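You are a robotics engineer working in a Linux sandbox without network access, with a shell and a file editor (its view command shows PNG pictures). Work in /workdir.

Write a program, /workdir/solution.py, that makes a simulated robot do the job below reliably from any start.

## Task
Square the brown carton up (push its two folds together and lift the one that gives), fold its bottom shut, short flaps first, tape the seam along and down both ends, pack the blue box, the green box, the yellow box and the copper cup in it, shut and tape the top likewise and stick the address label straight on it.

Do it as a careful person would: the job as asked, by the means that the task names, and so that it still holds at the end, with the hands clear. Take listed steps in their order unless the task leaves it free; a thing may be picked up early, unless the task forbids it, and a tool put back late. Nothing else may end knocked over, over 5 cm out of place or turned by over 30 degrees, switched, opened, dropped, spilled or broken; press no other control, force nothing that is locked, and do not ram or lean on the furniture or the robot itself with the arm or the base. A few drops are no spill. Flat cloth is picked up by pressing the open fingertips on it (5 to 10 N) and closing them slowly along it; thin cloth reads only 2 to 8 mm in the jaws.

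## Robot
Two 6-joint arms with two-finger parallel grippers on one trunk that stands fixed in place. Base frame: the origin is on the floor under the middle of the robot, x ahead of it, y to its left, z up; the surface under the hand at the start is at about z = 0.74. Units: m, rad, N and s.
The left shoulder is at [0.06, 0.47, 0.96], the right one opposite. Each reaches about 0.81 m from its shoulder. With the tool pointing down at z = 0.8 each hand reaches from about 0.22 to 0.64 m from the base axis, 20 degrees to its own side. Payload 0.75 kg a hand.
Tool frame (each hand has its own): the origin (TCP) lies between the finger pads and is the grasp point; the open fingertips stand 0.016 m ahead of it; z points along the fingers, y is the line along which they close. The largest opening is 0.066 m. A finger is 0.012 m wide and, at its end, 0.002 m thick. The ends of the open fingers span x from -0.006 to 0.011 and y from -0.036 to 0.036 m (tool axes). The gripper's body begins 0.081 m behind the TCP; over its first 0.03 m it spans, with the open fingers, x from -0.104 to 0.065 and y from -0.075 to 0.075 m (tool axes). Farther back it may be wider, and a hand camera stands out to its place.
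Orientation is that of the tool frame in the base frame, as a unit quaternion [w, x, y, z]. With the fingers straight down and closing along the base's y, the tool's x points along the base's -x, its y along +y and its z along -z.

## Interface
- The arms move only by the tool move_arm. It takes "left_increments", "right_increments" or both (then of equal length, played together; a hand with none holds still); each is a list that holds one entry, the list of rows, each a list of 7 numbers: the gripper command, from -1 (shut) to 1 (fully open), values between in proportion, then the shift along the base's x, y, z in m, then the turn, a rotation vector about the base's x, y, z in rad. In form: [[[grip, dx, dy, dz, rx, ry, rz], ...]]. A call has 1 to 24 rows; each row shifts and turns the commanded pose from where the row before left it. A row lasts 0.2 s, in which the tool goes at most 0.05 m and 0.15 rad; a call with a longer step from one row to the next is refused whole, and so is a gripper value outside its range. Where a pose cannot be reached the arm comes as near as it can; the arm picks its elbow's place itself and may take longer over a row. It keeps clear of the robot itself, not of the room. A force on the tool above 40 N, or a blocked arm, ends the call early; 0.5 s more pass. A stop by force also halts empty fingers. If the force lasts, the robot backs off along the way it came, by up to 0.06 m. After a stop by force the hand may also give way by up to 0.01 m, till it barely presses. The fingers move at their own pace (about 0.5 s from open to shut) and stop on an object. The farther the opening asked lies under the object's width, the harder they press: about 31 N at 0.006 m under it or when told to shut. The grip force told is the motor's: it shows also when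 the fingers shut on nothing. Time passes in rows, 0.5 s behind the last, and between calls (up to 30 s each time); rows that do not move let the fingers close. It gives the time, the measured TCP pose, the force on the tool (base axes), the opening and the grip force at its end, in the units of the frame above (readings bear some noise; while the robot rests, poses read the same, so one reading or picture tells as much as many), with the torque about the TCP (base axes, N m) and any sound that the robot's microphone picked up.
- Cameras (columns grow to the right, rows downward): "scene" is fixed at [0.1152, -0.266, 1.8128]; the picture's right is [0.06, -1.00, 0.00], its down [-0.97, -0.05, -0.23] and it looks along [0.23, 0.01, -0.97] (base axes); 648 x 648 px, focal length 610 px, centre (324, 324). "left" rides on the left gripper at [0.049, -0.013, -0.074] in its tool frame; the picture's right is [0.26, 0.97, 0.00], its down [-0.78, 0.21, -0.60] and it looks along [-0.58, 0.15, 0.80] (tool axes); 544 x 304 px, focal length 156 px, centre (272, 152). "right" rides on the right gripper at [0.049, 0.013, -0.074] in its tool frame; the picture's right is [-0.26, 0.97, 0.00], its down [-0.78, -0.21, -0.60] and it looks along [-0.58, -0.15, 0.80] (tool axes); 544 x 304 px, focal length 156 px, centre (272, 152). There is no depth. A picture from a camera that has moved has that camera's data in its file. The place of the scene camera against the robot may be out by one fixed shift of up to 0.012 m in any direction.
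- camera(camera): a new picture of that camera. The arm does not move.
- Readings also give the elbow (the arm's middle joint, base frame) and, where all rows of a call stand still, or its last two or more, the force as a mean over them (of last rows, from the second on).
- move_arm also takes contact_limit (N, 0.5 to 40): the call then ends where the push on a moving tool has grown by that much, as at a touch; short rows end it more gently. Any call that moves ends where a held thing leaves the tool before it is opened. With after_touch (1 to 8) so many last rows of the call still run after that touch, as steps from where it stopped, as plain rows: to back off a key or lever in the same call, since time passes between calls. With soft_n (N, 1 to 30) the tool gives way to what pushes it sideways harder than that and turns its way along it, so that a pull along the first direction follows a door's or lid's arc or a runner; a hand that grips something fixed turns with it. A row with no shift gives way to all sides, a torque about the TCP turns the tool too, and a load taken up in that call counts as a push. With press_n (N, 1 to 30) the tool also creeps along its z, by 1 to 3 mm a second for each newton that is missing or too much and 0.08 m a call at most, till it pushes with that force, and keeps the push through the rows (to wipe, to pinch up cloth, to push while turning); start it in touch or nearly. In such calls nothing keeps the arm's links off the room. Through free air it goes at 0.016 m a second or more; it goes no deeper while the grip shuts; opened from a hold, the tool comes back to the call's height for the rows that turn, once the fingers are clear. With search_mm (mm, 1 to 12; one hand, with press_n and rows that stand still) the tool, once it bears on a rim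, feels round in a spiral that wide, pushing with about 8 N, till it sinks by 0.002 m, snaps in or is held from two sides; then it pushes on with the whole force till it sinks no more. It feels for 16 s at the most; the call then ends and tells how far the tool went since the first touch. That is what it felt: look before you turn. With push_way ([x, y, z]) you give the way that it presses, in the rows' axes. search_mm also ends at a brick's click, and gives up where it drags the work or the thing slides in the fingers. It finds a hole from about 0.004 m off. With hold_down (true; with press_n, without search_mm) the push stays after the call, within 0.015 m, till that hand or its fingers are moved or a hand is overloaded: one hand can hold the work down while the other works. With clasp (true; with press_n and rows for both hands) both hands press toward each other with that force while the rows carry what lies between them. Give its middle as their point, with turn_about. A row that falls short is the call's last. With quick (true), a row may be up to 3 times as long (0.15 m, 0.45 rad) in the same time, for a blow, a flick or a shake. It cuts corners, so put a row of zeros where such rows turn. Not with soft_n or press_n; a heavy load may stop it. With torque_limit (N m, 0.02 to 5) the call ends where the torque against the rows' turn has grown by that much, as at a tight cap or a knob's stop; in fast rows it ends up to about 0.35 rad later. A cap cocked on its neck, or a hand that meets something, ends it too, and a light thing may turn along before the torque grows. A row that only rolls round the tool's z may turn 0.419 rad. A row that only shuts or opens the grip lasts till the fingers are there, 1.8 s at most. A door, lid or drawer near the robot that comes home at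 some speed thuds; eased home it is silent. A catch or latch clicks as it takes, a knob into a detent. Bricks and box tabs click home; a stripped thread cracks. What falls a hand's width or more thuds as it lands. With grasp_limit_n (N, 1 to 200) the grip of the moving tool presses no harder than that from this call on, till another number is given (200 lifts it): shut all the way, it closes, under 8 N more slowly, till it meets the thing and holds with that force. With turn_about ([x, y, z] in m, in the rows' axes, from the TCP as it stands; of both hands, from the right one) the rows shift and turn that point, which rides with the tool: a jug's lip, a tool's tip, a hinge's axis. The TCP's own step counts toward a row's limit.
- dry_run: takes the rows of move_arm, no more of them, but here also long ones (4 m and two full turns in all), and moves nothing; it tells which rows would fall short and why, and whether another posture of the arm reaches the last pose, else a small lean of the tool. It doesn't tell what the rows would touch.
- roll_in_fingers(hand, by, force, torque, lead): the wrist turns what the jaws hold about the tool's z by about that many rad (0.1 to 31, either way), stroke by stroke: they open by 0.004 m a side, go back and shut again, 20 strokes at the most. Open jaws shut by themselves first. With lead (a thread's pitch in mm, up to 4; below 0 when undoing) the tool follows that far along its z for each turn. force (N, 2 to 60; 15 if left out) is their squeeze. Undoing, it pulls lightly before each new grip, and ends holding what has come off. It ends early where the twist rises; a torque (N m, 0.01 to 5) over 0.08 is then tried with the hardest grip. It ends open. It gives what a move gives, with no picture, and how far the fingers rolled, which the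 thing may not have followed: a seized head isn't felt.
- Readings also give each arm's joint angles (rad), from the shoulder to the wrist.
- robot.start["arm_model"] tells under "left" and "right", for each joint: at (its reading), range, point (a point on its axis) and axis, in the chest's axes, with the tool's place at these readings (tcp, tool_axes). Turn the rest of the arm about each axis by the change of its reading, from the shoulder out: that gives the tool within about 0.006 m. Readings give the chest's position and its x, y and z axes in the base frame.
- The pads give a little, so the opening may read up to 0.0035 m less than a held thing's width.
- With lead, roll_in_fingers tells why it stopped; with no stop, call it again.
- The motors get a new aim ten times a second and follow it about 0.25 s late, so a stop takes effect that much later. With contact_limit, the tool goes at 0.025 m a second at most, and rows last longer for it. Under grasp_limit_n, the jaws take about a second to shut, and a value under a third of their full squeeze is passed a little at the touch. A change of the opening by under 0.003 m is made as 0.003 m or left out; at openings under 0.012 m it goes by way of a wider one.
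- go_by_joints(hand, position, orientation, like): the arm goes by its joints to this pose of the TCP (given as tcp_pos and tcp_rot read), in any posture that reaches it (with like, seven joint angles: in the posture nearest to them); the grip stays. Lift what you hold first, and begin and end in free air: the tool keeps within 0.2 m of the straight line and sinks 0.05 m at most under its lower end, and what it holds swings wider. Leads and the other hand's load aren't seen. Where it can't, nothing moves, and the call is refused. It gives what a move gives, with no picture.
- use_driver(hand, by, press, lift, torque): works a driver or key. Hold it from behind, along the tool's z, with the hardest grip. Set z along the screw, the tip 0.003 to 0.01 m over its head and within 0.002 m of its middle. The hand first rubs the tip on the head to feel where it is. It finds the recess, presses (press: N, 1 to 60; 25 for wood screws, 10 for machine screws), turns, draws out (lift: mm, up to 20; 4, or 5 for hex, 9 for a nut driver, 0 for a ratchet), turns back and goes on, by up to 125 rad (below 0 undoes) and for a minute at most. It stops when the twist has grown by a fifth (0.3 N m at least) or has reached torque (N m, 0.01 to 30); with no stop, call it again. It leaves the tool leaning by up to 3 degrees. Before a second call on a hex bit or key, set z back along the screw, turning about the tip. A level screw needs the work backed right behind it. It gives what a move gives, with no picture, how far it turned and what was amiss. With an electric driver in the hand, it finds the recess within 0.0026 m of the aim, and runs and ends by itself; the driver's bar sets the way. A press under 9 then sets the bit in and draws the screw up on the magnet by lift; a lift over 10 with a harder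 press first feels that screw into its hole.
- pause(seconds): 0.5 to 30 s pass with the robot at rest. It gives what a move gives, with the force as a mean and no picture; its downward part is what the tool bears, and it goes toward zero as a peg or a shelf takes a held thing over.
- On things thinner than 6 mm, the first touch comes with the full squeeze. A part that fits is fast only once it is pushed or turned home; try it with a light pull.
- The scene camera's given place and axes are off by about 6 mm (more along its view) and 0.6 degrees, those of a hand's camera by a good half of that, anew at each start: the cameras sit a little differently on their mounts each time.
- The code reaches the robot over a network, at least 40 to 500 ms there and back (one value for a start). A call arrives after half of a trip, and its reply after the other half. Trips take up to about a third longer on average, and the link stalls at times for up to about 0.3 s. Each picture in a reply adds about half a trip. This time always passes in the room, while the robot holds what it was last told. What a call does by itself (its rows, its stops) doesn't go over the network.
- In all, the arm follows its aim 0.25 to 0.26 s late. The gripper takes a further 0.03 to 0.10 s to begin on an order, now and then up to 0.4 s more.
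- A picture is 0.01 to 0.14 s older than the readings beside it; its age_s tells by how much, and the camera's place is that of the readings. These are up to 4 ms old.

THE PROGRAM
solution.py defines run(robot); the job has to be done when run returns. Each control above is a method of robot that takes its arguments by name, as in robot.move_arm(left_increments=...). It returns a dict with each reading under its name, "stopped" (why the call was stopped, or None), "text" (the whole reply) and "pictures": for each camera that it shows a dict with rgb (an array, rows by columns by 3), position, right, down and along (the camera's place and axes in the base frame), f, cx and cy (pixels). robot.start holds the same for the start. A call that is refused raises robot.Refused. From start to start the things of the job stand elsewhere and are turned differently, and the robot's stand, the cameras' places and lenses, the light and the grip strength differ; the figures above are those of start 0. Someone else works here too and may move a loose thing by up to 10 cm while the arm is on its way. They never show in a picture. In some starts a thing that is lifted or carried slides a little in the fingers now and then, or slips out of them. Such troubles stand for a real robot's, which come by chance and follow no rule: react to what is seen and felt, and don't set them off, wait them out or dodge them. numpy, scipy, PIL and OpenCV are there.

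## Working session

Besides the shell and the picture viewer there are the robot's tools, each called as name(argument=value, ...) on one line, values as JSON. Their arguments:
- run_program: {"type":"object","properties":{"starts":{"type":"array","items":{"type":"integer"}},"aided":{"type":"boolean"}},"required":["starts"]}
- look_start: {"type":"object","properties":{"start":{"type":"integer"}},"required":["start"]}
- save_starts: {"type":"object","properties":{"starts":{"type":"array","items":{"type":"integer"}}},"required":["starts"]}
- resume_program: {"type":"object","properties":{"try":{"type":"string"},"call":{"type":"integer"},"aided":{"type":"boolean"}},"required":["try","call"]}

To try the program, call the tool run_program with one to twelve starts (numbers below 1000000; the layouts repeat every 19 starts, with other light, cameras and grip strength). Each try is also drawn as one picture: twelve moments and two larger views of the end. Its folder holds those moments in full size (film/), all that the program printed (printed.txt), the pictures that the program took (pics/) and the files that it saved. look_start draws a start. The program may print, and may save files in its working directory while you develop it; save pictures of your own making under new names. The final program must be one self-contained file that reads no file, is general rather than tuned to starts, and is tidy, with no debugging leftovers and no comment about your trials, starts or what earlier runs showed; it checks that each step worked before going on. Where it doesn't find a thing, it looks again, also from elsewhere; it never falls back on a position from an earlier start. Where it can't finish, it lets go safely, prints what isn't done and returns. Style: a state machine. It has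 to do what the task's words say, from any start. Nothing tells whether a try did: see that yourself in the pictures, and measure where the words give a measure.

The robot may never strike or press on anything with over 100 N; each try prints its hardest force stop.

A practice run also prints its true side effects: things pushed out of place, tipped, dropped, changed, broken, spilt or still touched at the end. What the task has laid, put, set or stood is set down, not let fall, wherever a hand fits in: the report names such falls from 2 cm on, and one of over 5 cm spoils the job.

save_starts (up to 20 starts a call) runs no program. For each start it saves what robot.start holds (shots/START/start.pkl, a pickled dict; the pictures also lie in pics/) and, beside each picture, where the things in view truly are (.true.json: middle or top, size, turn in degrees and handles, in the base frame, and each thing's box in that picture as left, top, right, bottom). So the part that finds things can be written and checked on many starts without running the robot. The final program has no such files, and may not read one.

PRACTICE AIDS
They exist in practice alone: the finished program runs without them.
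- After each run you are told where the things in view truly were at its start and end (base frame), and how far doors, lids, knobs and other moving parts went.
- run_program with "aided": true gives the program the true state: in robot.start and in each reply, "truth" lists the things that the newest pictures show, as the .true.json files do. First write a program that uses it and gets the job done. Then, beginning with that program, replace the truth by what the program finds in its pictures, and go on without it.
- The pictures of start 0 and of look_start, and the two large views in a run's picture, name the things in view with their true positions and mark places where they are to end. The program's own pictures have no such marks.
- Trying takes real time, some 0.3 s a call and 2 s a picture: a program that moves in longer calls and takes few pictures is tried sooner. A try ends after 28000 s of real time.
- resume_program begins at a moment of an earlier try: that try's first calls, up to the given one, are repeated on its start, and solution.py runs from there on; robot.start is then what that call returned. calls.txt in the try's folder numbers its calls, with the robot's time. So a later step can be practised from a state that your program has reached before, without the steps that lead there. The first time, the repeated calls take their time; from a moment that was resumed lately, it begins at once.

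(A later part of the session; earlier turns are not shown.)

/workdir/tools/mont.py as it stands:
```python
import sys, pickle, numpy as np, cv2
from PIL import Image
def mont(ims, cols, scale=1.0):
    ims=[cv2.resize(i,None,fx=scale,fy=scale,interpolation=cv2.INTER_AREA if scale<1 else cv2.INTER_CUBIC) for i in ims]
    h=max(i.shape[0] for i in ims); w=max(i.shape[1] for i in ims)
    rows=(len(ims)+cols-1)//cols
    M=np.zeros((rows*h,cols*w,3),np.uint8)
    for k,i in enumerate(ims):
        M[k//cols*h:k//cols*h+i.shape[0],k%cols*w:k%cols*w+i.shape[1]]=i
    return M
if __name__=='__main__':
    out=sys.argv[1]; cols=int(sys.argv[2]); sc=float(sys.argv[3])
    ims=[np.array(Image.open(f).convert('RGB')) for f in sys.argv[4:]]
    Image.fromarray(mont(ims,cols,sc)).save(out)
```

View /workdir/view/a.png

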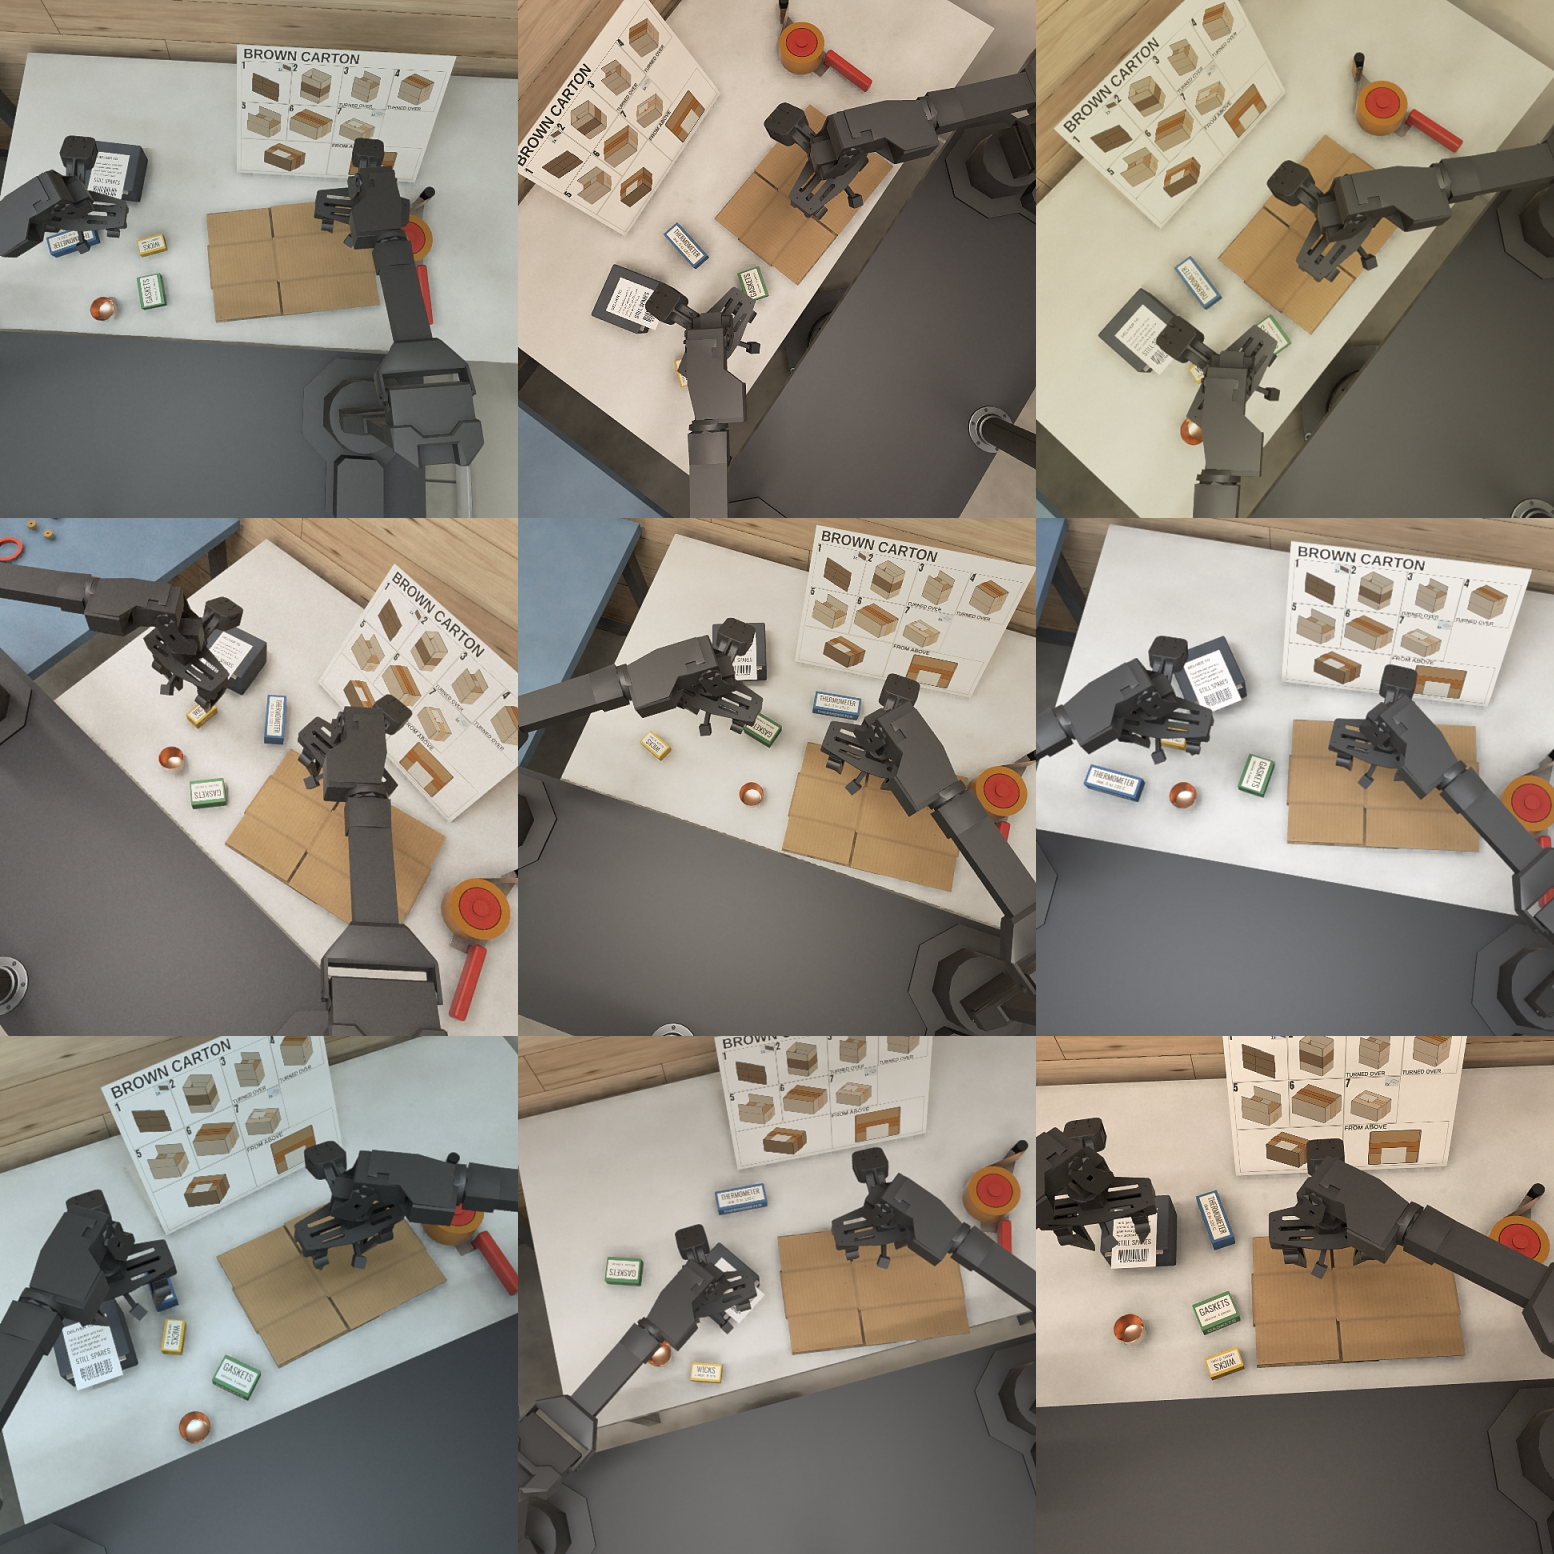

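View /workdir/view/b.png

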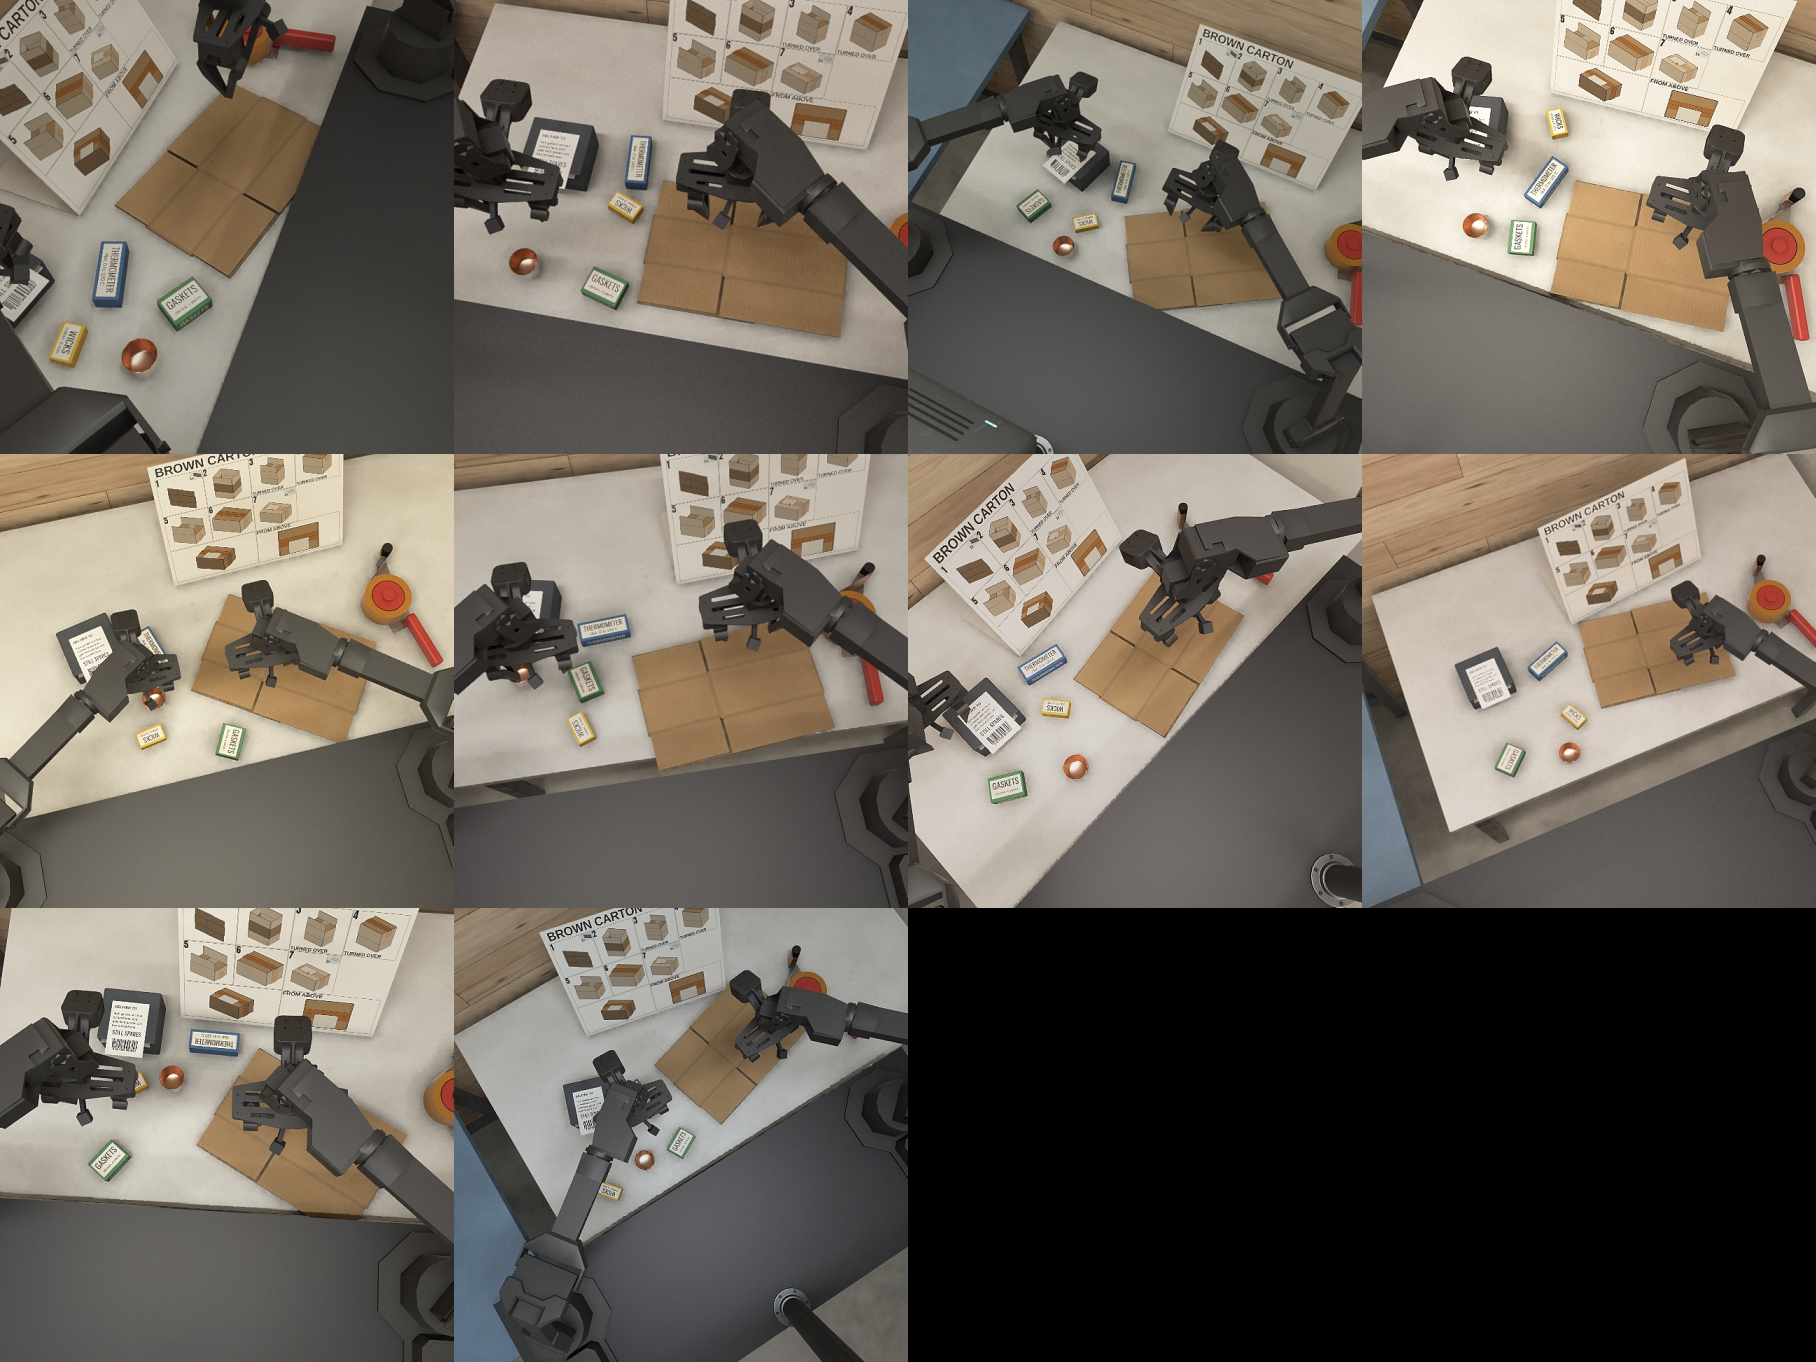

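```bash
cd /workdir; python3 - <<'E'
from PIL import Image
import numpy as np, cv2
a=np.array(Image.open('shots/5/pics/000_scene.png').convert('RGB'))[20:250,300:630]
b=np.array(Image.open('shots/12/pics/000_scene.png').convert('RGB'))[0:200,260:630]
a=cv2.resize(a,None,fx=4,fy=4,interpolation=cv2.INTER_LANCZOS4)
Image.fromarray(a).save('view/a.png')
E
cat shots/17/pics/000_scene.true.json | python3 -m json.tool --compact | head -c 3000
```

```text
{"time_s":0.0,"things":[{"name":"blue box","centre":[0.534,-0.036,0.756],"size":[0.105,0.042,0.032],"yaw":88.0,"tilt":0,"foot_top_z":[0.74,0.772],"box":[270,173,343,213]},{"name":"brown carton inside","top":[0.332,-0.145,0.818],"size":[0.208,0.138],"yaw":-119.0},{"name":"green box","centre":[0.267,0.164,0.754],"size":[0.07,0.052,0.028],"yaw":-38.0,"tilt":0,"foot_top_z":[0.74,0.768],"box":[125,330,188,391]},{"name":"yellow box","centre":[0.43,0.132,0.752],"size":[0.06,0.036,0.024],"yaw":121.0,"tilt":0,"foot_top_z":[0.74,0.764],"box":[181,233,213,273]},{"name":"copper cup","centre":[0.444,0.046,0.761],"size":[0.052,0.051,0.042],"yaw":-86.0,"tilt":0,"foot_top_z":[0.74,0.782],"box":[228,225,264,263]},{"name":"address label","centre":[0.531,0.14,0.815],"size":[0.076,0.114,0.0],"yaw":-93.0,"tilt":0,"foot_top_z":[0.814,0.816],"box":[150,132,214,214]},{"name":"brown carton left bottom flap","centre":[0.314,-0.094,0.748],"handles":[[0.276,-0.101,0.749]],"moves":"turns","axis":[-0.48,-0.88,0.03],"pivot":[0.347,-0.113,0.748],"now":0.0,"shut_open":[90.0,0.0],"box":[281,294,389,389]},{"name":"brown carton left wall","centre":[0.388,-0.135,0.748],"moves":"turns","axis":[-0.88,0.48,0.0],"pivot":[0.352,-0.201,0.749],"now":2.0,"shut_open":[90.0,0.0],"box":[307,240,412,340]},{"name":"brown carton front bottom flap","centre":[0.293,-0.123,0.742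],"handles":[[0.284,-0.078,0.742]],"moves":"turns","axis":[0.48,0.88,0.0],"pivot":[0.327,-0.142,0.742],"now":0.0,"shut_open":[90.0,0.0],"box":[280,337,404,417]},{"name":"brown carton back bottom flap","centre":[0.221,-0.255,0.751],"handles":[[0.178,-0.272,0.751]],"moves":"turns","axis":[-0.48,-0.88,0.0],"pivot":[0.255,-0.273,0.751],"now":0.0,"shut_open":[90.0,0.0],"box":[367,351,522,446]},{"name":"brown carton back wall","centre":[0.299,-0.297,0.751],"moves":"turns","axis":[-0.88,0.48,0.0],"pivot":[0.246,-0.394,0.749],"now":178.0,"shut_open":[90.0,0.0],"box":[400,314,542,430]},{"name":"brown carton left top flap","centre":[0.463,-0.176,0.748],"handles":[[0.489,-0.19,0.748]],"moves":"turns","axis":[0.48,0.88,-0.03],"pivot":[0.429,-0.158,0.748],"now":0.0,"shut_open":[90.0,0.0],"box":[343,201,401,250]},{"name":"brown carton front top flap","centre":[0.449,-0.209,0.742],"handles":[[0.475,-0.223,0.742]],"moves":"turns","axis":[-0.48,-0.88,0.0],"pivot":[0.416,-0.19,0.742],"now":0.0,"shut_open":[90.0,0.0],"box":[370,200,401,219]},{"name":"label feeder","centre":[0.557,0.139,0.777],"size":[0.12,0.118,0.075],"yaw":-93.0,"tilt":0,"foot_top_z":[0.74,0.815],"box":[139,114,237,210]},{"name":"brown carton back top flap","centre":[0.377,-0.34,0.751],"handles":[[0.403,-0.354,0.751]],"moves":"turns","axis":[0.48,0.88,0.0],"pivot":[0.344,-0.322,0.751],"now":0.0,"shut_open":[90.0,0.0],"box":[508,280,582,338]},{"name":"leaflet","centre":[0.678,-0.172,0.873],"size":[0.42,0.193,0.265],"yaw":-93.0,"tilt":0,"foot_top_z":[0.74,1.005],"box":[254,0,599,184]}]}
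```

View /workdir/view/a.png

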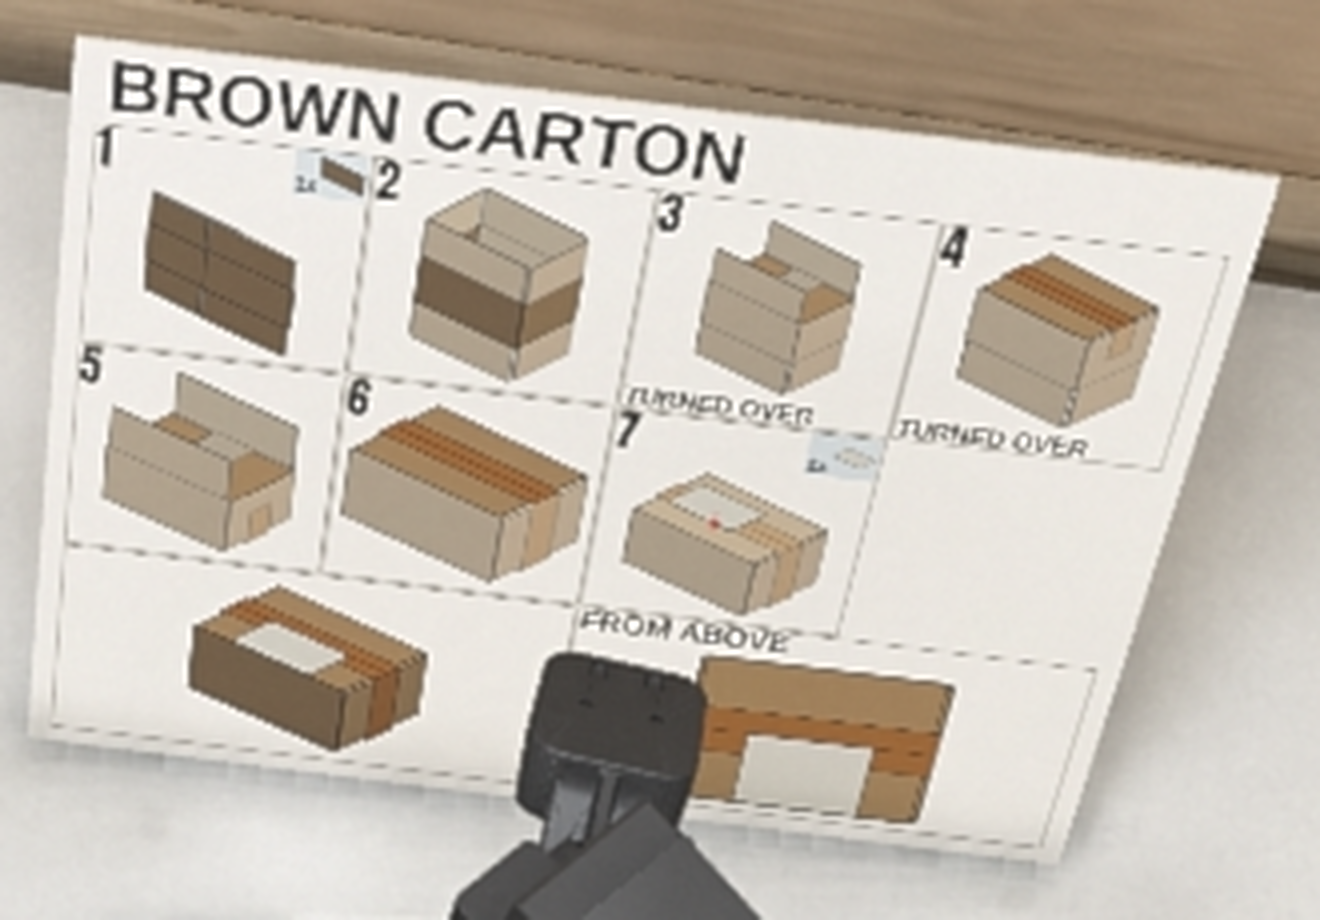

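```bash
cd /workdir
cat > solution.py <<'E'
import numpy as np, time, os, sys
from scipy.spatial.transform import Rotation as Rot
def run(robot):
    print(os.getcwd(), sys.version, [a for a in dir(robot) if not a.startswith('_')])
    t=time.time()
    r=robot.move_arm(right_increments=[[[1,0,-0.02,0.0,0,0,0]]*8])
    print(time.time()-t, r['text'], list(r.keys()), list(r.get('pictures',{}).keys()))
    t=time.time()
    r=robot.camera(camera='right')
    print(time.time()-t, r['text'], list(r.keys()), list(r.get('pictures',{}).keys()))
    t=time.time()
    r=robot.dry_run(right_increments=[[[1,0.5,-0.02,0.0,0,0,0]]])
    print(time.time()-t, r['text'], list(r.keys()))
    t=time.time()
    r=robot.pause(seconds=1)
    print(time.time()-t, r['text'], list(r.keys()))
    print(r.get('truth'))
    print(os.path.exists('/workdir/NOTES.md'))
E
```

```text
(no output)
```

run_program(starts=[0], aided=true)

```text
start 0: the program ran to its end; ended at 4 s after 4 calls; force stops 0; side effects: none; picture: runs/003_start0/film.png
truly, at the start (base frame, m): brown carton middle [0.371, -0.263, 0.742], turned -81.0 degrees; blue box middle [0.393, 0.156, 0.756], turned 113.0 degrees; brown carton inside top [0.327, -0.271, 0.818], turned -81.0 degrees; green box middle [0.287, -0.033, 0.754], turned 15.0 degrees; yellow box middle [0.393, -0.022, 0.752], turned 109.0 degrees; copper cup middle [0.239, 0.062, 0.761], turned 165.0 degrees; address label middle [0.525, 0.078, 0.815], turned -94.0 degrees; brown carton back wall middle [0.395, -0.411, 0.751], turned to 178.0 degrees (shut 90.0, open 0.0); brown carton back bottom flap middle [0.308, -0.426, 0.751], turned to 0.0 degrees (shut 90.0, open 0.0); brown carton back top flap middle [0.483,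 -0.396, 0.751], turned to 0.0 degrees (shut 90.0, open 0.0); red tape gun middle [0.397, -0.602, 0.769], turned 6.0 degrees; brown carton front bottom flap middle [0.283, -0.278, 0.742], turned to 0.0 degrees (shut 90.0, open 0.0); label feeder middle [0.551, 0.076, 0.777], turned -94.0 degrees; brown carton front top flap middle [0.458, -0.249, 0.742], turned to 0.0 degrees (shut 90.0, open 0.0); brown carton left wall middle [0.365, -0.229, 0.748], turned to 2.0 degrees (shut 90.0, open 0.0); brown carton left bottom flap middle [0.281, -0.243, 0.748], turned to 0.0 degrees (shut 90.0, open 0.0)
truly, at the end (base frame, m): brown carton middle [0.371, -0.263, 0.742], turned -81.0 degrees; blue box middle [0.393, 0.156, 0.756], turned 113.0 degrees; brown carton inside top [0.327, -0.271, 0.818], turned -81.0 degrees; green box middle [0.287, -0.033, 0.754], turned 15.0 degrees; yellow box middle [0.393, -0.022, 0.752], turned 109.0 degrees; copper cup middle [0.239, 0.062, 0.761], turned 165.0 degrees; address label middle [0.525, 0.078, 0.815], turned -94.0 degrees; red tape gun middle [0.397, -0.602, 0.769], turned 6.0 degrees; brown carton back wall middle [0.395, -0.411, 0.751], turned to 178.0 degrees (shut 90.0, open 0.0); brown carton back bottom flap middle [0.308, -0.426, 0.751], turned to 0.0 degrees (shut 90.0, open 0.0); label feeder middle [0.551, 0.076, 0.777], turned -94.0 degrees; brown carton back top flap middle [0.483, -0.396, 0.751], turned to 0.0 degrees (shut 90.0, open 0.0); brown carton left wall middle [0.365, -0.229, 0.748], turned to 2.0 degrees (shut 90.0, open 0.0); brown carton left top flap middle [0.449, -0.215, 0.748], turned to 0.0 degrees (shut 90.0, open 0.0); leaflet middle [0.681, -0.411, 0.873], turned -90.0 degrees; brown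 carton left bottom flap middle [0.281, -0.243, 0.748], turned to 0.0 degrees (shut 90.0, open 0.0)
truly, parts that move: brown carton back wall turns from 90 (shut) to 0 (open) degrees: 178 at the start, 178 to 178 on the way, 178 at the end; brown carton back bottom flap turns from 90 (shut) to 0 (open) degrees: 0 at the start, 0 to 0 on the way, 0 at the end; brown carton back top flap turns from 90 (shut) to 0 (open) degrees: 0 at the start, 0 to 0 on the way, 0 at the end; brown carton front bottom flap turns from 90 (shut) to 0 (open) degrees: 0 at the start, 0 to 0 on the way, 0 at the end; brown carton front top flap turns from 90 (shut) to 0 (open) degrees: 0 at the start, 0 to 0 on the way, 0 at the end; brown carton left wall turns from 90 (shut) to 0 (open) degrees: 2 at the start, 2 to 2 on the way, 2 at the end; brown carton left bottom flap turns from 90 (shut) to 0 (open) degrees: 0 at the start, 0 to 0 on the way, 0 at the end; brown carton left top flap turns from 90 (shut) to 0 (open) degrees: 0 at the start, 0 to 0 on the way, 0 at the end
, 0.032], 'yaw': 113.0, 'tilt': 0, 'foot_top_z': [0.74, 0.772]}, {'name': 'brown carton inside', 'top': [0.327, -0.271, 0.818], 'size': [0.208, 0.138], 'yaw': -81.0}, {'name': 'green box', 'centre': [0.287, -0.033, 0.754], 'size': [0.07, 0.052, 0.028], 'yaw': 15.0, 'tilt': 0, 'foot_top_z': [0.74, 0.768]}, {'name': 'yellow box', 'centre': [0.393, -0.022, 0.752], 'size': [0.06, 0.036, 0.024], 'yaw': 109.0, 'tilt': 0, 'foot_top_z': [0.74, 0.764]}, {'name': 'copper cup', 'centre': [0.239, 0.062, 0.761], 'size': [0.052, 0.051, 0.042], 'yaw': 165.0, 'tilt': 0, 'foot_top_z': [0.74, 0.782]}, {'name': 'address label', 'centre': [0.525, 0.078, 0.815], 'size': [0.076, 0.114, 0.0], 'yaw': -94.0, 'tilt': 0, 'foot_top_z': [0.814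, 0.816]}, {'name': 'red tape gun', 'centre': [0.397, -0.602, 0.769], 'size': [0.307, 0.125, 0.058], 'yaw': 6.0, 'tilt': 0, 'foot_top_z': [0.74, 0.798], 'handles': [[0.306, -0.628, 0.769]]}, {'name': 'brown carton back wall', 'centre': [0.395, -0.411, 0.751], 'moves': 'turns', 'axis': [-0.99, -0.16, 0.0], 'pivot': [0.413, -0.519, 0.749], 'now': 178.0, 'shut_open': [90.0, 0.0]}, {'name': 'brown carton back bottom flap', 'centre': [0.308, -0.426, 0.751], 'handles': [[0.284, -0.466, 0.751]], 'moves': 'turns', 'axis': [0.16, -0.99, 0.0], 'pivot': [0.345, -0.419, 0.751], 'now': 0.0, 'shut_open': [90.0, 0.0]}, {'name': 'label feeder', 'centre': [0.551, 0.076, 0.777], 'size': [0.12, 0.118, 0.075], 'yaw': -94.0, 'tilt': 0, 'foot_top_z': [0.74, 0.815]}, {'name': 'brown carton back top flap', 'centre': [0.483, -0.396, 0.751], 'handles': [[0.512, -0.391, 0.751]], 'moves': 'turns', 'axis': [-0.16, 0.99, 0.0], 'pivot': [0.445, -0.403, 0.751], 'now': 0.0, 'shut_open': [90.0, 0.0]}, {'name': 'brown carton left wall', 'centre': [0.365, -0.229, 0.748], 'moves': 'turns', 'axis': [-0.99, -0.16, 0.0], 'pivot': [0.377, -0.303, 0.749], 'now': 2.0, 'shut_open': [90.0, 0.0]}, {'name': 'brown carton left top flap', 'centre': [0.449, -0.215, 0.748], 'handles': [[0.478, -0.21, 0.748]], 'moves': 'turns', 'axis': [-0.16, 0.99, -0.03], 'pivot': [0.411, -0.221, 0.748], 'now': 0.0, 'shut_open': [90.0, 0.0]}, {'name': 'leaflet', 'centre': [0.681, -0.411, 0.873], 'size': [0.42, 0.193, 0.265], 'yaw': -90.0, 'tilt': 0, 'foot_top_z': [0.74, 1.005]}, {'name': 'brown carton left bottom flap', 'centre': [0.281, -0.243, 0.748], 'handles': [[0.256, -0.271, 0.749]], 'moves': 'turns', 'axis': [0.16, -0.99, 0.03], 'pivot': [0.319, -0.236, 0.748], 'now': 0.0, 'shut_open': [90.0, 0.0]}]
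True
```

```bash
cd /workdir; ls -R runs/003_start0; cat runs/003_start0/calls.txt; cut -c1-400 runs/003_start0/printed.txt | grep -v -e '^left_' | head -60
```

```text
runs/003_start0:
calls.txt
film
film.png
pics
printed.txt
solution.py

runs/003_start0/film:
00_0s.png
01_0s.png
02_0s.png
03_0s.png
04_0s.png
05_0s.png
06_4s.png
07_4s.png
08_4s.png
09_4s.png
10_4s.png
11_4s.png

runs/003_start0/pics:
000_left.json
000_left.png
000_right.json
000_right.png
000_scene.json
000_scene.png
002_right.json
002_right.png
1 2.2 s move_arm
2 2.3 s camera
3 2.4 s dry_run
4 4.0 s pause
/workdir/runs/003_start0 3.13.15 (main, Aug  5 2026, 12:25:43) [GCC 15.3.0] ['Refused', 'start']
0.5979456901550293 clock: 2.2
right_tcp_pos: [0.3858, -0.587, 0.9821]
right_tcp_rot: [-0.001, -0.001, 1.0, 0.002]
right_wrist_force: [-9.0, 3.0, -4.1]
right_moment: [0.0, -0.28, -0.04]
right_grip_width: 0.066
right_gripper_force: 0.0
right_joint angles: [-0.347, -0.007, 0.0, 1.843, 0.003, 1.311, -0.351]
right_elbow: [0.1139, -0.4899, 1.2599]
right joints allow a turn about the tool's z of: [3.316, -2.618]
chest position: [0.0, 0.0, 0.9601]
chest axes: [[1.0, 0.0, 0.0], [0.0, 1.0, 0.0], [0.0, 0.0, 1.0]] ['stopped', 'text', 'clock', 'left_tcp_pos', 'left_tcp_rot', 'left_wrist_force', 'left_moment', 'left_grip_width', 'left_gripper_force', 'left_joint angles', 'left_elbow', 'right_tcp_pos', 'right_tcp_rot', 'right_wrist_force', 'right_moment', 'right_grip_width', 'right_gripper_force', 'right_joint angles', 'right_elbow', "right joints
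0.2487938404083252 taken ['stopped', 'text', 'taken', 'truth', 'pictures'] ['right']
0.11493492126464844 right hand would fall short: row 1 (row 1: the arm is stretched; short by 0.28 m and 0.0 rad; no clear posture reaches the last pose from here) ['stopped', 'text', 'right hand would fall short', 'truth', 'pictures']
0.3863711357116699 clock: 4.0
right_tcp_pos: [0.3862, -0.5881, 0.9824]
right_tcp_rot: [-0.001, -0.001, 1.0, 0.002]
right_wrist_force: [-6.8, 2.9, -3.4]
right_mean force: [-7.82, 3.44, -2.91]
right_moment: [-0.04, -0.21, -0.02]
right_grip_width: 0.066
right_gripper_force: 0.0
right_joint angles: [-0.349, -0.005, 0.0, 1.841, 0.003, 1.311, -0.353]
right_elbow: [0.1139, -0.4899, 1.2599]
chest position: [0.0, 0.0, 0.9601]
chest axes: [[1.0, 0.0, 0.0], [0.0, 1.0, 0.0], [0.0, 0.0, 1.0]] ['stopped', 'text', 'clock', 'left_tcp_pos', 'left_tcp_rot', 'left_wrist_force', 'left_mean force', 'left_moment', 'left_grip_width', 'left_gripper_force', 'left_joint angles', 'left_elbow', 'right_tcp_pos', 'right_tcp_rot', 'right_wrist_force', 'right_mean force', 'right_moment', 'right_grip_width', 'right_gripper_force', 'right_join
[{'name': 'brown carton', 'centre': [0.371, -0.263, 0.742], 'size': [0.22, 0.101, 0.004], 'yaw': -81.0, 'tilt': 0, 'foot_top_z': [0.74, 0.743]}, {'name': 'blue box', 'centre': [0.393, 0.156, 0.756], 'size': [0.105, 0.042, 0.032], 'yaw': 113.0, 'tilt': 0, 'foot_top_z': [0.74, 0.772]}, {'name': 'brown carton inside', 'top': [0.327, -0.271, 0.818], 'size': [0.208, 0.138], 'yaw': -81.0}, {'name': 'gre
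True
```

View /workdir/runs/003_start0/film.png

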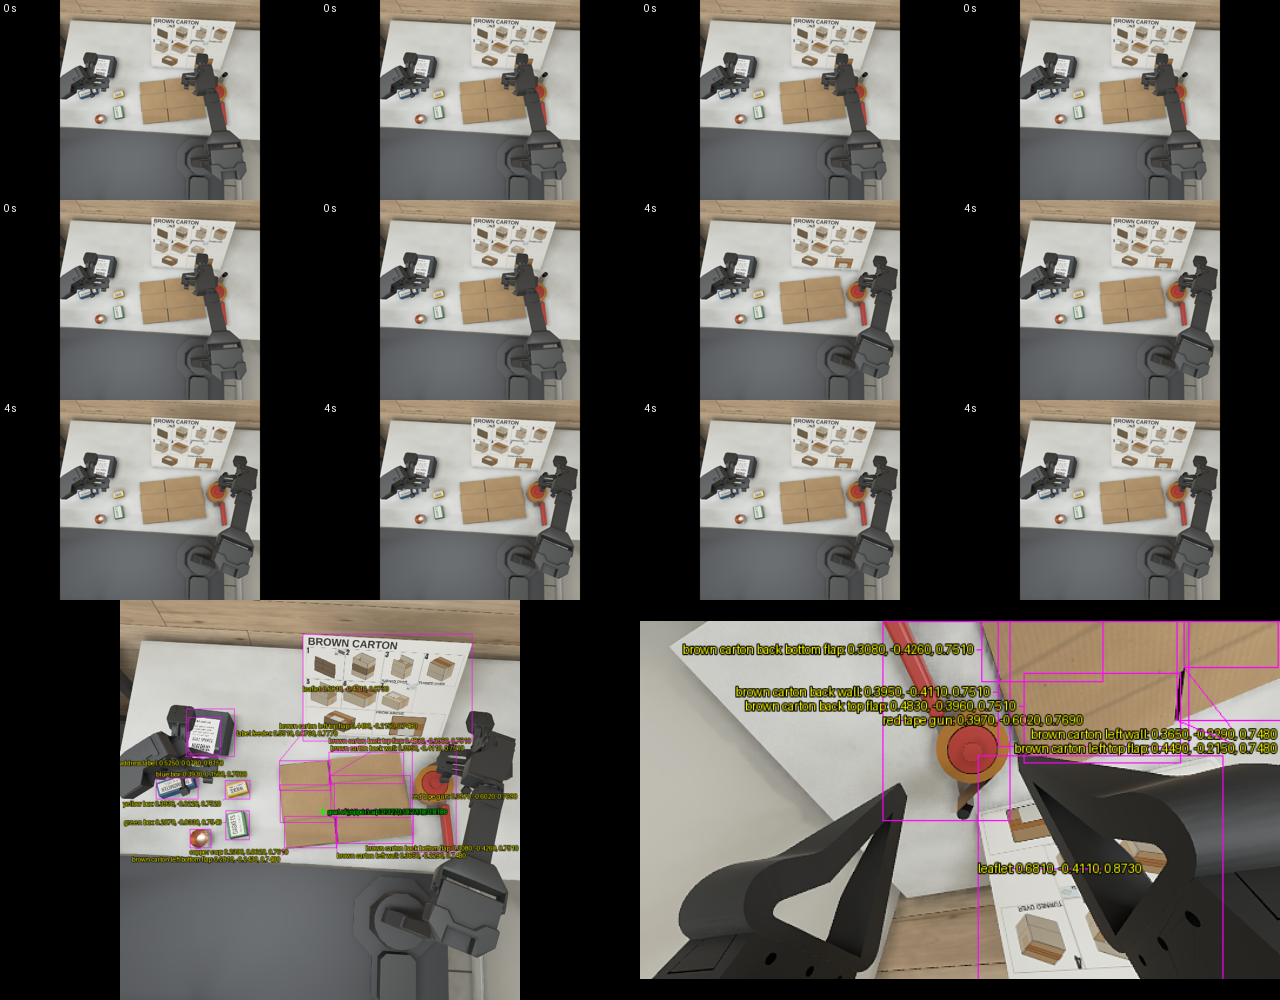

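```bash
cd /workdir; mkdir -p dev; cat > dev/kin.py <<'E'
import numpy as np
from scipy.spatial.transform import Rotation as Rot
X,Y,Z=np.eye(3)
def unit(v):
    v=np.asarray(v,float); return v/np.linalg.norm(v)
def rot(axis,ang): return Rot.from_rotvec(unit(axis)*ang).as_matrix()
def rotvec(R): return Rot.from_matrix(R).as_rotvec()
def quat_to_R(q): return Rot.from_quat([q[1],q[2],q[3],q[0]]).as_matrix()
def frame(z,x=None,y=None):
    z=unit(z)
    if x is not None:
        x=np.asarray(x,float); x=unit(x-z*(x@z)); y=np.cross(z,x)
    else:
        y=np.asarray(y,float); y=unit(y-z*(y@z)); x=np.cross(y,z)
    return np.column_stack([x,y,z])
class Kin:
    def __init__(s,model,chest):
        k=[0,1,3,4,5,6]
        s.at=np.array(model['at'])[k]; s.rng=np.array(model['range'])[k]
        s.pt=np.array(model['point'])[k]+chest; s.ax=np.array([unit(a) for a in np.array(model['axis'])[k]])
        s.tcp=np.array(model['tcp'])+chest; s.R0=Rot.from_matrix(np.array(model['tool_axes']).T).as_matrix()
    def fk(s,q):
        R=np.eye(3); t=np.zeros(3); pts=[]; axs=[]
        for i in range(6):
            pts.append(R@s.pt[i]+t); axs.append(R@s.ax[i])
            Ri=rot(s.ax[i],q[i]-s.at[i]); t=R@(s.pt[i]-Ri@s.pt[i])+t; R=R@Ri
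        return R@s.tcp+t, R@s.R0, np.array(pts), np.array(axs)
if __name__=='__main__':
    import pickle
    np.set_printoptions(precision=4,suppress=True)
    st=pickle.load(open('/workdir/shots/0/start.pkl','rb'))
    for h in ['left','right']:
        k=Kin(st['arm_model'][h],np.array([0,0,0.96]))
        print(k.fk(np.zeros(6)))
E
python3 dev/kin.py
```

```text
(array([0.1195, 0.47  , 1.7597]), array([[ 1.    ,  0.0008, -0.0007],
       [-0.0008,  1.    ,  0.    ],
       [ 0.0007, -0.    ,  1.    ]]), array([[0.06  , 0.47  , 0.912 ],
       [0.06  , 0.47  , 0.96  ],
       [0.1196, 0.47  , 1.26  ],
       [0.1196, 0.47  , 1.4599],
       [0.1196, 0.47  , 1.56  ],
       [0.1196, 0.47  , 1.6647]]), array([[ 0.    ,  0.    , -1.    ],
       [-0.    ,  1.    ,  0.    ],
       [-0.    ,  1.    ,  0.    ],
       [-0.0001,  0.    , -1.    ],
       [ 0.    ,  1.    , -0.    ],
       [-0.0002, -0.    , -1.    ]]))
(array([ 0.1194, -0.4699,  1.7597]), array([[ 1.    , -0.0006, -0.0008],
       [ 0.0006,  1.    ,  0.0001],
       [ 0.0008, -0.0001,  1.    ]]), array([[ 0.06  , -0.47  ,  0.9119],
       [ 0.06  , -0.47  ,  0.96  ],
       [ 0.1195, -0.47  ,  1.26  ],
       [ 0.1195, -0.47  ,  1.4599],
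       [ 0.1195, -0.47  ,  1.56  ],
       [ 0.1196, -0.4699,  1.6647]]), array([[ 0.    ,  0.    ,  1.    ],
       [ 0.    ,  1.    ,  0.    ],
       [ 0.    ,  1.    , -0.    ],
       [-0.    ,  0.0001,  1.    ],
       [ 0.0001,  1.    , -0.0001],
       [-0.    ,  0.0001,  1.    ]]))
```

```bash
cd /workdir; cat > dev/lib.py <<'E'
import numpy as np, pickle, os, json, math, time
from scipy.spatial.transform import Rotation as Rot
from PIL import Image
np.set_printoptions(precision=4,suppress=True,linewidth=200)
X,Y,Z=np.eye(3)
def V(*a): return np.array(a,float)
def unit(v):
    v=np.asarray(v,float); return v/np.linalg.norm(v)
def rot(axis,ang): return Rot.from_rotvec(unit(axis)*ang).as_matrix()
def rotvec(R): return Rot.from_matrix(R).as_rotvec()
def rv(v): return Rot.from_rotvec(v).as_matrix()
def quat_to_R(q): return Rot.from_quat([q[1],q[2],q[3],q[0]]).as_matrix()
def R_to_quat(R):
    q=Rot.from_matrix(R).as_quat(); return [q[3],q[0],q[1],q[2]]
def frame(z,x=None,y=None):
    z=unit(z)
    if x is not None:
        x=np.asarray(x,float); x=unit(x-z*(x@z)); y=np.cross(z,x)
    else:
        y=np.asarray(y,float); y=unit(y-z*(y@z)); x=np.cross(y,z)
    return np.column_stack([x,y,z])
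def hdir(a): return V(math.cos(a),math.sin(a),0)
rad=math.radians; deg=math.degrees
SH={'left':V(.06,.47,.96),'right':V(.06,-.47,.96)}
SG={'left':-1,'right':1}
LO=V(-3.054,-1.815,.035,-3.054,-1.8326,-3.054); HI=V(3.054,1.2217,3.1067,3.054,2.199,3.054)
L1=math.hypot(.0596,.3); A1=math.atan2(.0596,.3); L2=.3
def fk(h,q):
    s=SG[h]; R1=rot(Z,s*q[0]); R2=R1@rot(Y,q[1]); e=SH[h]+R2@V(.0596,0,.3); R3=R2@rot(Y,q[2]); w=e+R3@V(0,0,.3)
    R=R3@rot(Z,s*q[3])@rot(Y,q[4])@rot(Z,s*q[5])
    return w+.2*R[:,2],R,e,w
def ik(h,p,R,near=None):
    s=SG[h]; w=p-.2*R[:,2]-SH[h]; d=np.linalg.norm(w)
    if d>L1+L2-1e-4 or d<.05: return None
    a=math.atan2(w[1],w[0]); r=math.hypot(w[0],w[1])
    el=math.acos((d*d-L1*L1-L2*L2)/(2*L1*L2)); q3=el+A1
    q2=math.atan2(r,w[2])-math.atan2(L2*math.sin(el),L1+L2*math.cos(el))-A1
    M=(rot(Z,a)@rot(Y,q2+q3)).T@R
    out=[]
    for sg in (1,-1):
        q5=sg*math.acos(np.clip(M[2,2],-1,1)); q4=math.atan2(sg*M[1,2],sg*M[0,2]); q6=math.atan2(sg*M[2,1],-sg*M[2,0])
        out.append(V(s*a,q2,q3,s*q4,q5,s*q6))
    near=np.zeros(6) if near is None else near
    return min(out,key=lambda q:np.abs(q-near)[[3,5]].sum()*.5+abs(q[3]-near[3])+(0 if ((q>LO)&(q<HI)).all() else 100))
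def natural(h,p,tilt,roll=0):
    """tool in the arm's plane, tilt from the vertical (outwards)"""
    d=p-SH[h]; u=unit(V(d[0],d[1],0))
    return frame(u*math.sin(tilt)-Z*math.cos(tilt),x=-u*math.cos(tilt)-Z*math.sin(tilt))@rot(Z,roll)
class Bot:
    def __init__(s,robot,ck=None):
        s.r=robot; s.n=0; s.last=dict(robot.start); s.logf=open('log.txt','w'); s.truth={}
        s.cmd={}; s.grip={}; s.mem={}; s.np=0
        if ck:
            d=pickle.load(open(ck,'rb')); s.cmd=d['cmd']; s.grip=d['grip']; s.mem=d['mem']; s.n=d['n']; s.last=d['last']; s.truth=d['truth']
        else:
            for h in SH: s.cmd[h]=s.pose(h); s.grip[h]=1.
        s.upd(robot.start)
    def log(s,*a): print(*a,file=s.logf,flush=True)
    def ck(s,name):
        pickle.dump(dict(cmd=s.cmd,grip=s.grip,mem=s.mem,n=s.n,last={k:v for k,v in s.last.items() if k!='pictures'},truth=s.truth),open(f'ck_{name}.pkl','wb')); s.log('CK',name,s.n)
    def upd(s,r):
        s.last.update(r)
        for t in r.get('truth') or []: s.truth[t['name']]=t
    def call(s,name,**k):
        s.n+=1
        r=getattr(s.r,name)(**k); s.upd(r); return r
    def pose(s,h): return np.array(s.last[h+'_tcp_pos']),quat_to_R(s.last[h+'_tcp_rot'])
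    def q(s,h): return np.array(s.last[h+'_joint angles'])[[0,1,3,4,5,6]]
    def F(s,h): return np.array(s.last[h+'_wrist_force'])
    def w(s,h): return s.last[h+'_grip_width']
    def st(s,h,tag=''):
        p,R=s.pose(h); cp,cR=s.cmd[h]
        s.log(f'{s.n} {tag} {h[0]} p',p.round(3),'err mm',((p-cp)*1000).round(0),'deg',np.degrees(rotvec(R@cR.T)).round(1),'F',s.F(h),'w',s.w(h),'q',s.q(h).round(2),s.last.get('stopped') or '',s.last.get('sound',''))
    def pic(s,cam,name=None):
        r=s.call('camera',camera=cam); P=r['pictures'][cam]
        if name:
            Image.fromarray(P['rgb']).save(f'p_{name}.png')
            pickle.dump(dict(P=P,truth=r.get('truth'),pose={h:s.pose(h) for h in SH},q={h:s.q(h) for h in SH}),open(f'p_{name}.pkl','wb'))
        return P
    def go(s,left=None,right=None,v=.03,wv=.12,hold=0,**opt):
        """left/right: list of waypoints (p,R,grip), None keeps"""
        W={h:(w if isinstance(w,list) else [w]) for h,w in (('left',left),('right',right)) if w is not None}
        K=max(len(w) for w in W.values())
        cur={h:(*s.cmd[h],s.grip[h]) for h in W}; seq={h:[] for h in W}
        for k in range(K):
            nx={}; n=1
            for h in W:
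                w=list(W[h][k]) if k<len(W[h]) else [None]*3
                w+= [None]*(3-len(w))
                nx[h]=tuple(c if a is None else a for a,c in zip(w,cur[h]))
                n=max(n,math.ceil(np.linalg.norm(nx[h][0]-cur[h][0])/v-1e-6),math.ceil(np.linalg.norm(rotvec(nx[h][1]@cur[h][1].T))/wv-1e-6))
            for h in W:
                dr=rotvec(nx[h][1]@cur[h][1].T)
                for i in range(1,n+1):
                    seq[h].append((cur[h][0]+(nx[h][0]-cur[h][0])*i/n,rv(dr*i/n)@cur[h][1],nx[h][2]))
            cur=nx
        for h in W: seq[h]+=[seq[h][-1]]*hold
        N=len(seq[h])
        for a in range(0,N,24):
            kw={}
            for h in W:
                p,R=s.cmd[h]; rows=[]
                for P,RR,g in seq[h][a:a+24]:
                    rows.append([float(g),*map(float,P-p),*map(float,rotvec(RR@R.T))]); p,R=P,RR
                kw[h+'_increments']=[rows]; s.cmd[h]=(p,R); s.grip[h]=g
            r=s.call('move_arm',**kw,**opt)
            s.last['sound']=' '.join(l for l in r['text'].split('\n') if not l.startswith(('left_','right_','chest','clock','right joints','left joints')))
            if r['stopped']:
                for h in W: s.cmd[h]=s.pose(h)
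                return r
        return r
    def joints(s,h,p,R):
        q=ik(h,p,R); like=[q[0],q[1],0,q[2],q[3],q[4],q[5]]
        r=s.call('go_by_joints',hand=h,position=list(map(float,p)),orientation=list(map(float,R_to_quat(R))),like=list(map(float,like)))
        s.cmd[h]=(p,R); return r
def G(w): return w/.033-1
CAMP={'left':V(.049,-.013,-.074),'right':V(.049,.013,-.074)}
CAMZ={'left':V(-.58,.15,.8),'right':V(-.58,-.15,.8)}
def project(P,pts):
    d=np.asarray(pts,float)-P['position']; z=d@P['along']
    return np.stack([P['cx']+P['f']*(d@P['right'])/z,P['cy']+P['f']*(d@P['down'])/z],-1)
def ray(P,uv):
    uv=np.asarray(uv,float)
    return P['along']+((uv[...,:1]-P['cx'])*P['right']+(uv[...,1:]-P['cy'])*P['down'])/P['f']
def on_plane(P,uv,z):
    d=ray(P,uv); return P['position']+d*((z-P['position'][2])/d[...,2:])
E
cat > solution.py <<'E'
import sys; sys.path.insert(0,'/workdir/dev')
from lib import *
def run(robot):
    b=Bot(robot); h='right'
    # increments: from command or from reading?
    for i in range(4):
        p,R=b.cmd[h]; b.go(right=(p+V(0,-.002,0),R)); b.st(h,'small')
    g=np.array(b.truth['red tape gun']['centre'])
    def look(name,p,R,h='right'):
        b.go(**{h:(p,R)},hold=2); b.st(h,name); b.pic(h,name)
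    def aim(target,d,dist,up,h='right'):
        # camera looks along d at the target; tool x leans to 'up'
        z=unit(d); A=frame(z,x=up); B=frame(CAMZ[h],x=X); R=A@B.T
        return target-z*dist-R@CAMP[h],R
    b.go(right=(V(.35,-.6,.95),frame(-Z,x=-X)))
    look('g1',*aim(V(.44,-.6,.77),-Z,.17,-X))
    look('g2',*aim(V(.50,-.6,.77),-Z,.14,-X))
    look('g3',*aim(V(.36,-.61,.77),-Z,.15,-X))
    b.go(right=(V(.42,-.5,.93),frame(-Z,x=-X)))
    b.go(right=(V(.42,-.5,.93),frame(-Z,x=Y)))
    look('g4',*aim(V(.49,-.6,.77),V(0,-.7,-.7),.16,Y))
    look('g5',*aim(V(.40,-.6,.77),V(0,-.7,-.7),.17,Y))
    b.go(right=(V(.42,-.6,.93),frame(-Z,x=-X)))
    b.go(right=(V(.42,-.68,.93),frame(-Z,x=-Y)))
    look('g6',*aim(V(.49,-.6,.77),V(0,.7,-.7),.16,-Y))
    look('g7',*aim(V(.40,-.6,.77),V(0,.7,-.7),.17,-Y))
    b.pic('scene','s1')
    h='left'
    look('l1',*aim(V(.5,.078,.8),V(.8,0,-.6),.16,-X,h),h)
    look('l2',*aim(V(.5,.078,.8),V(.95,-.2,-.3),.16,-Z,h),h)
    b.pic('scene','s2')
E
```

```text
(no output)
```

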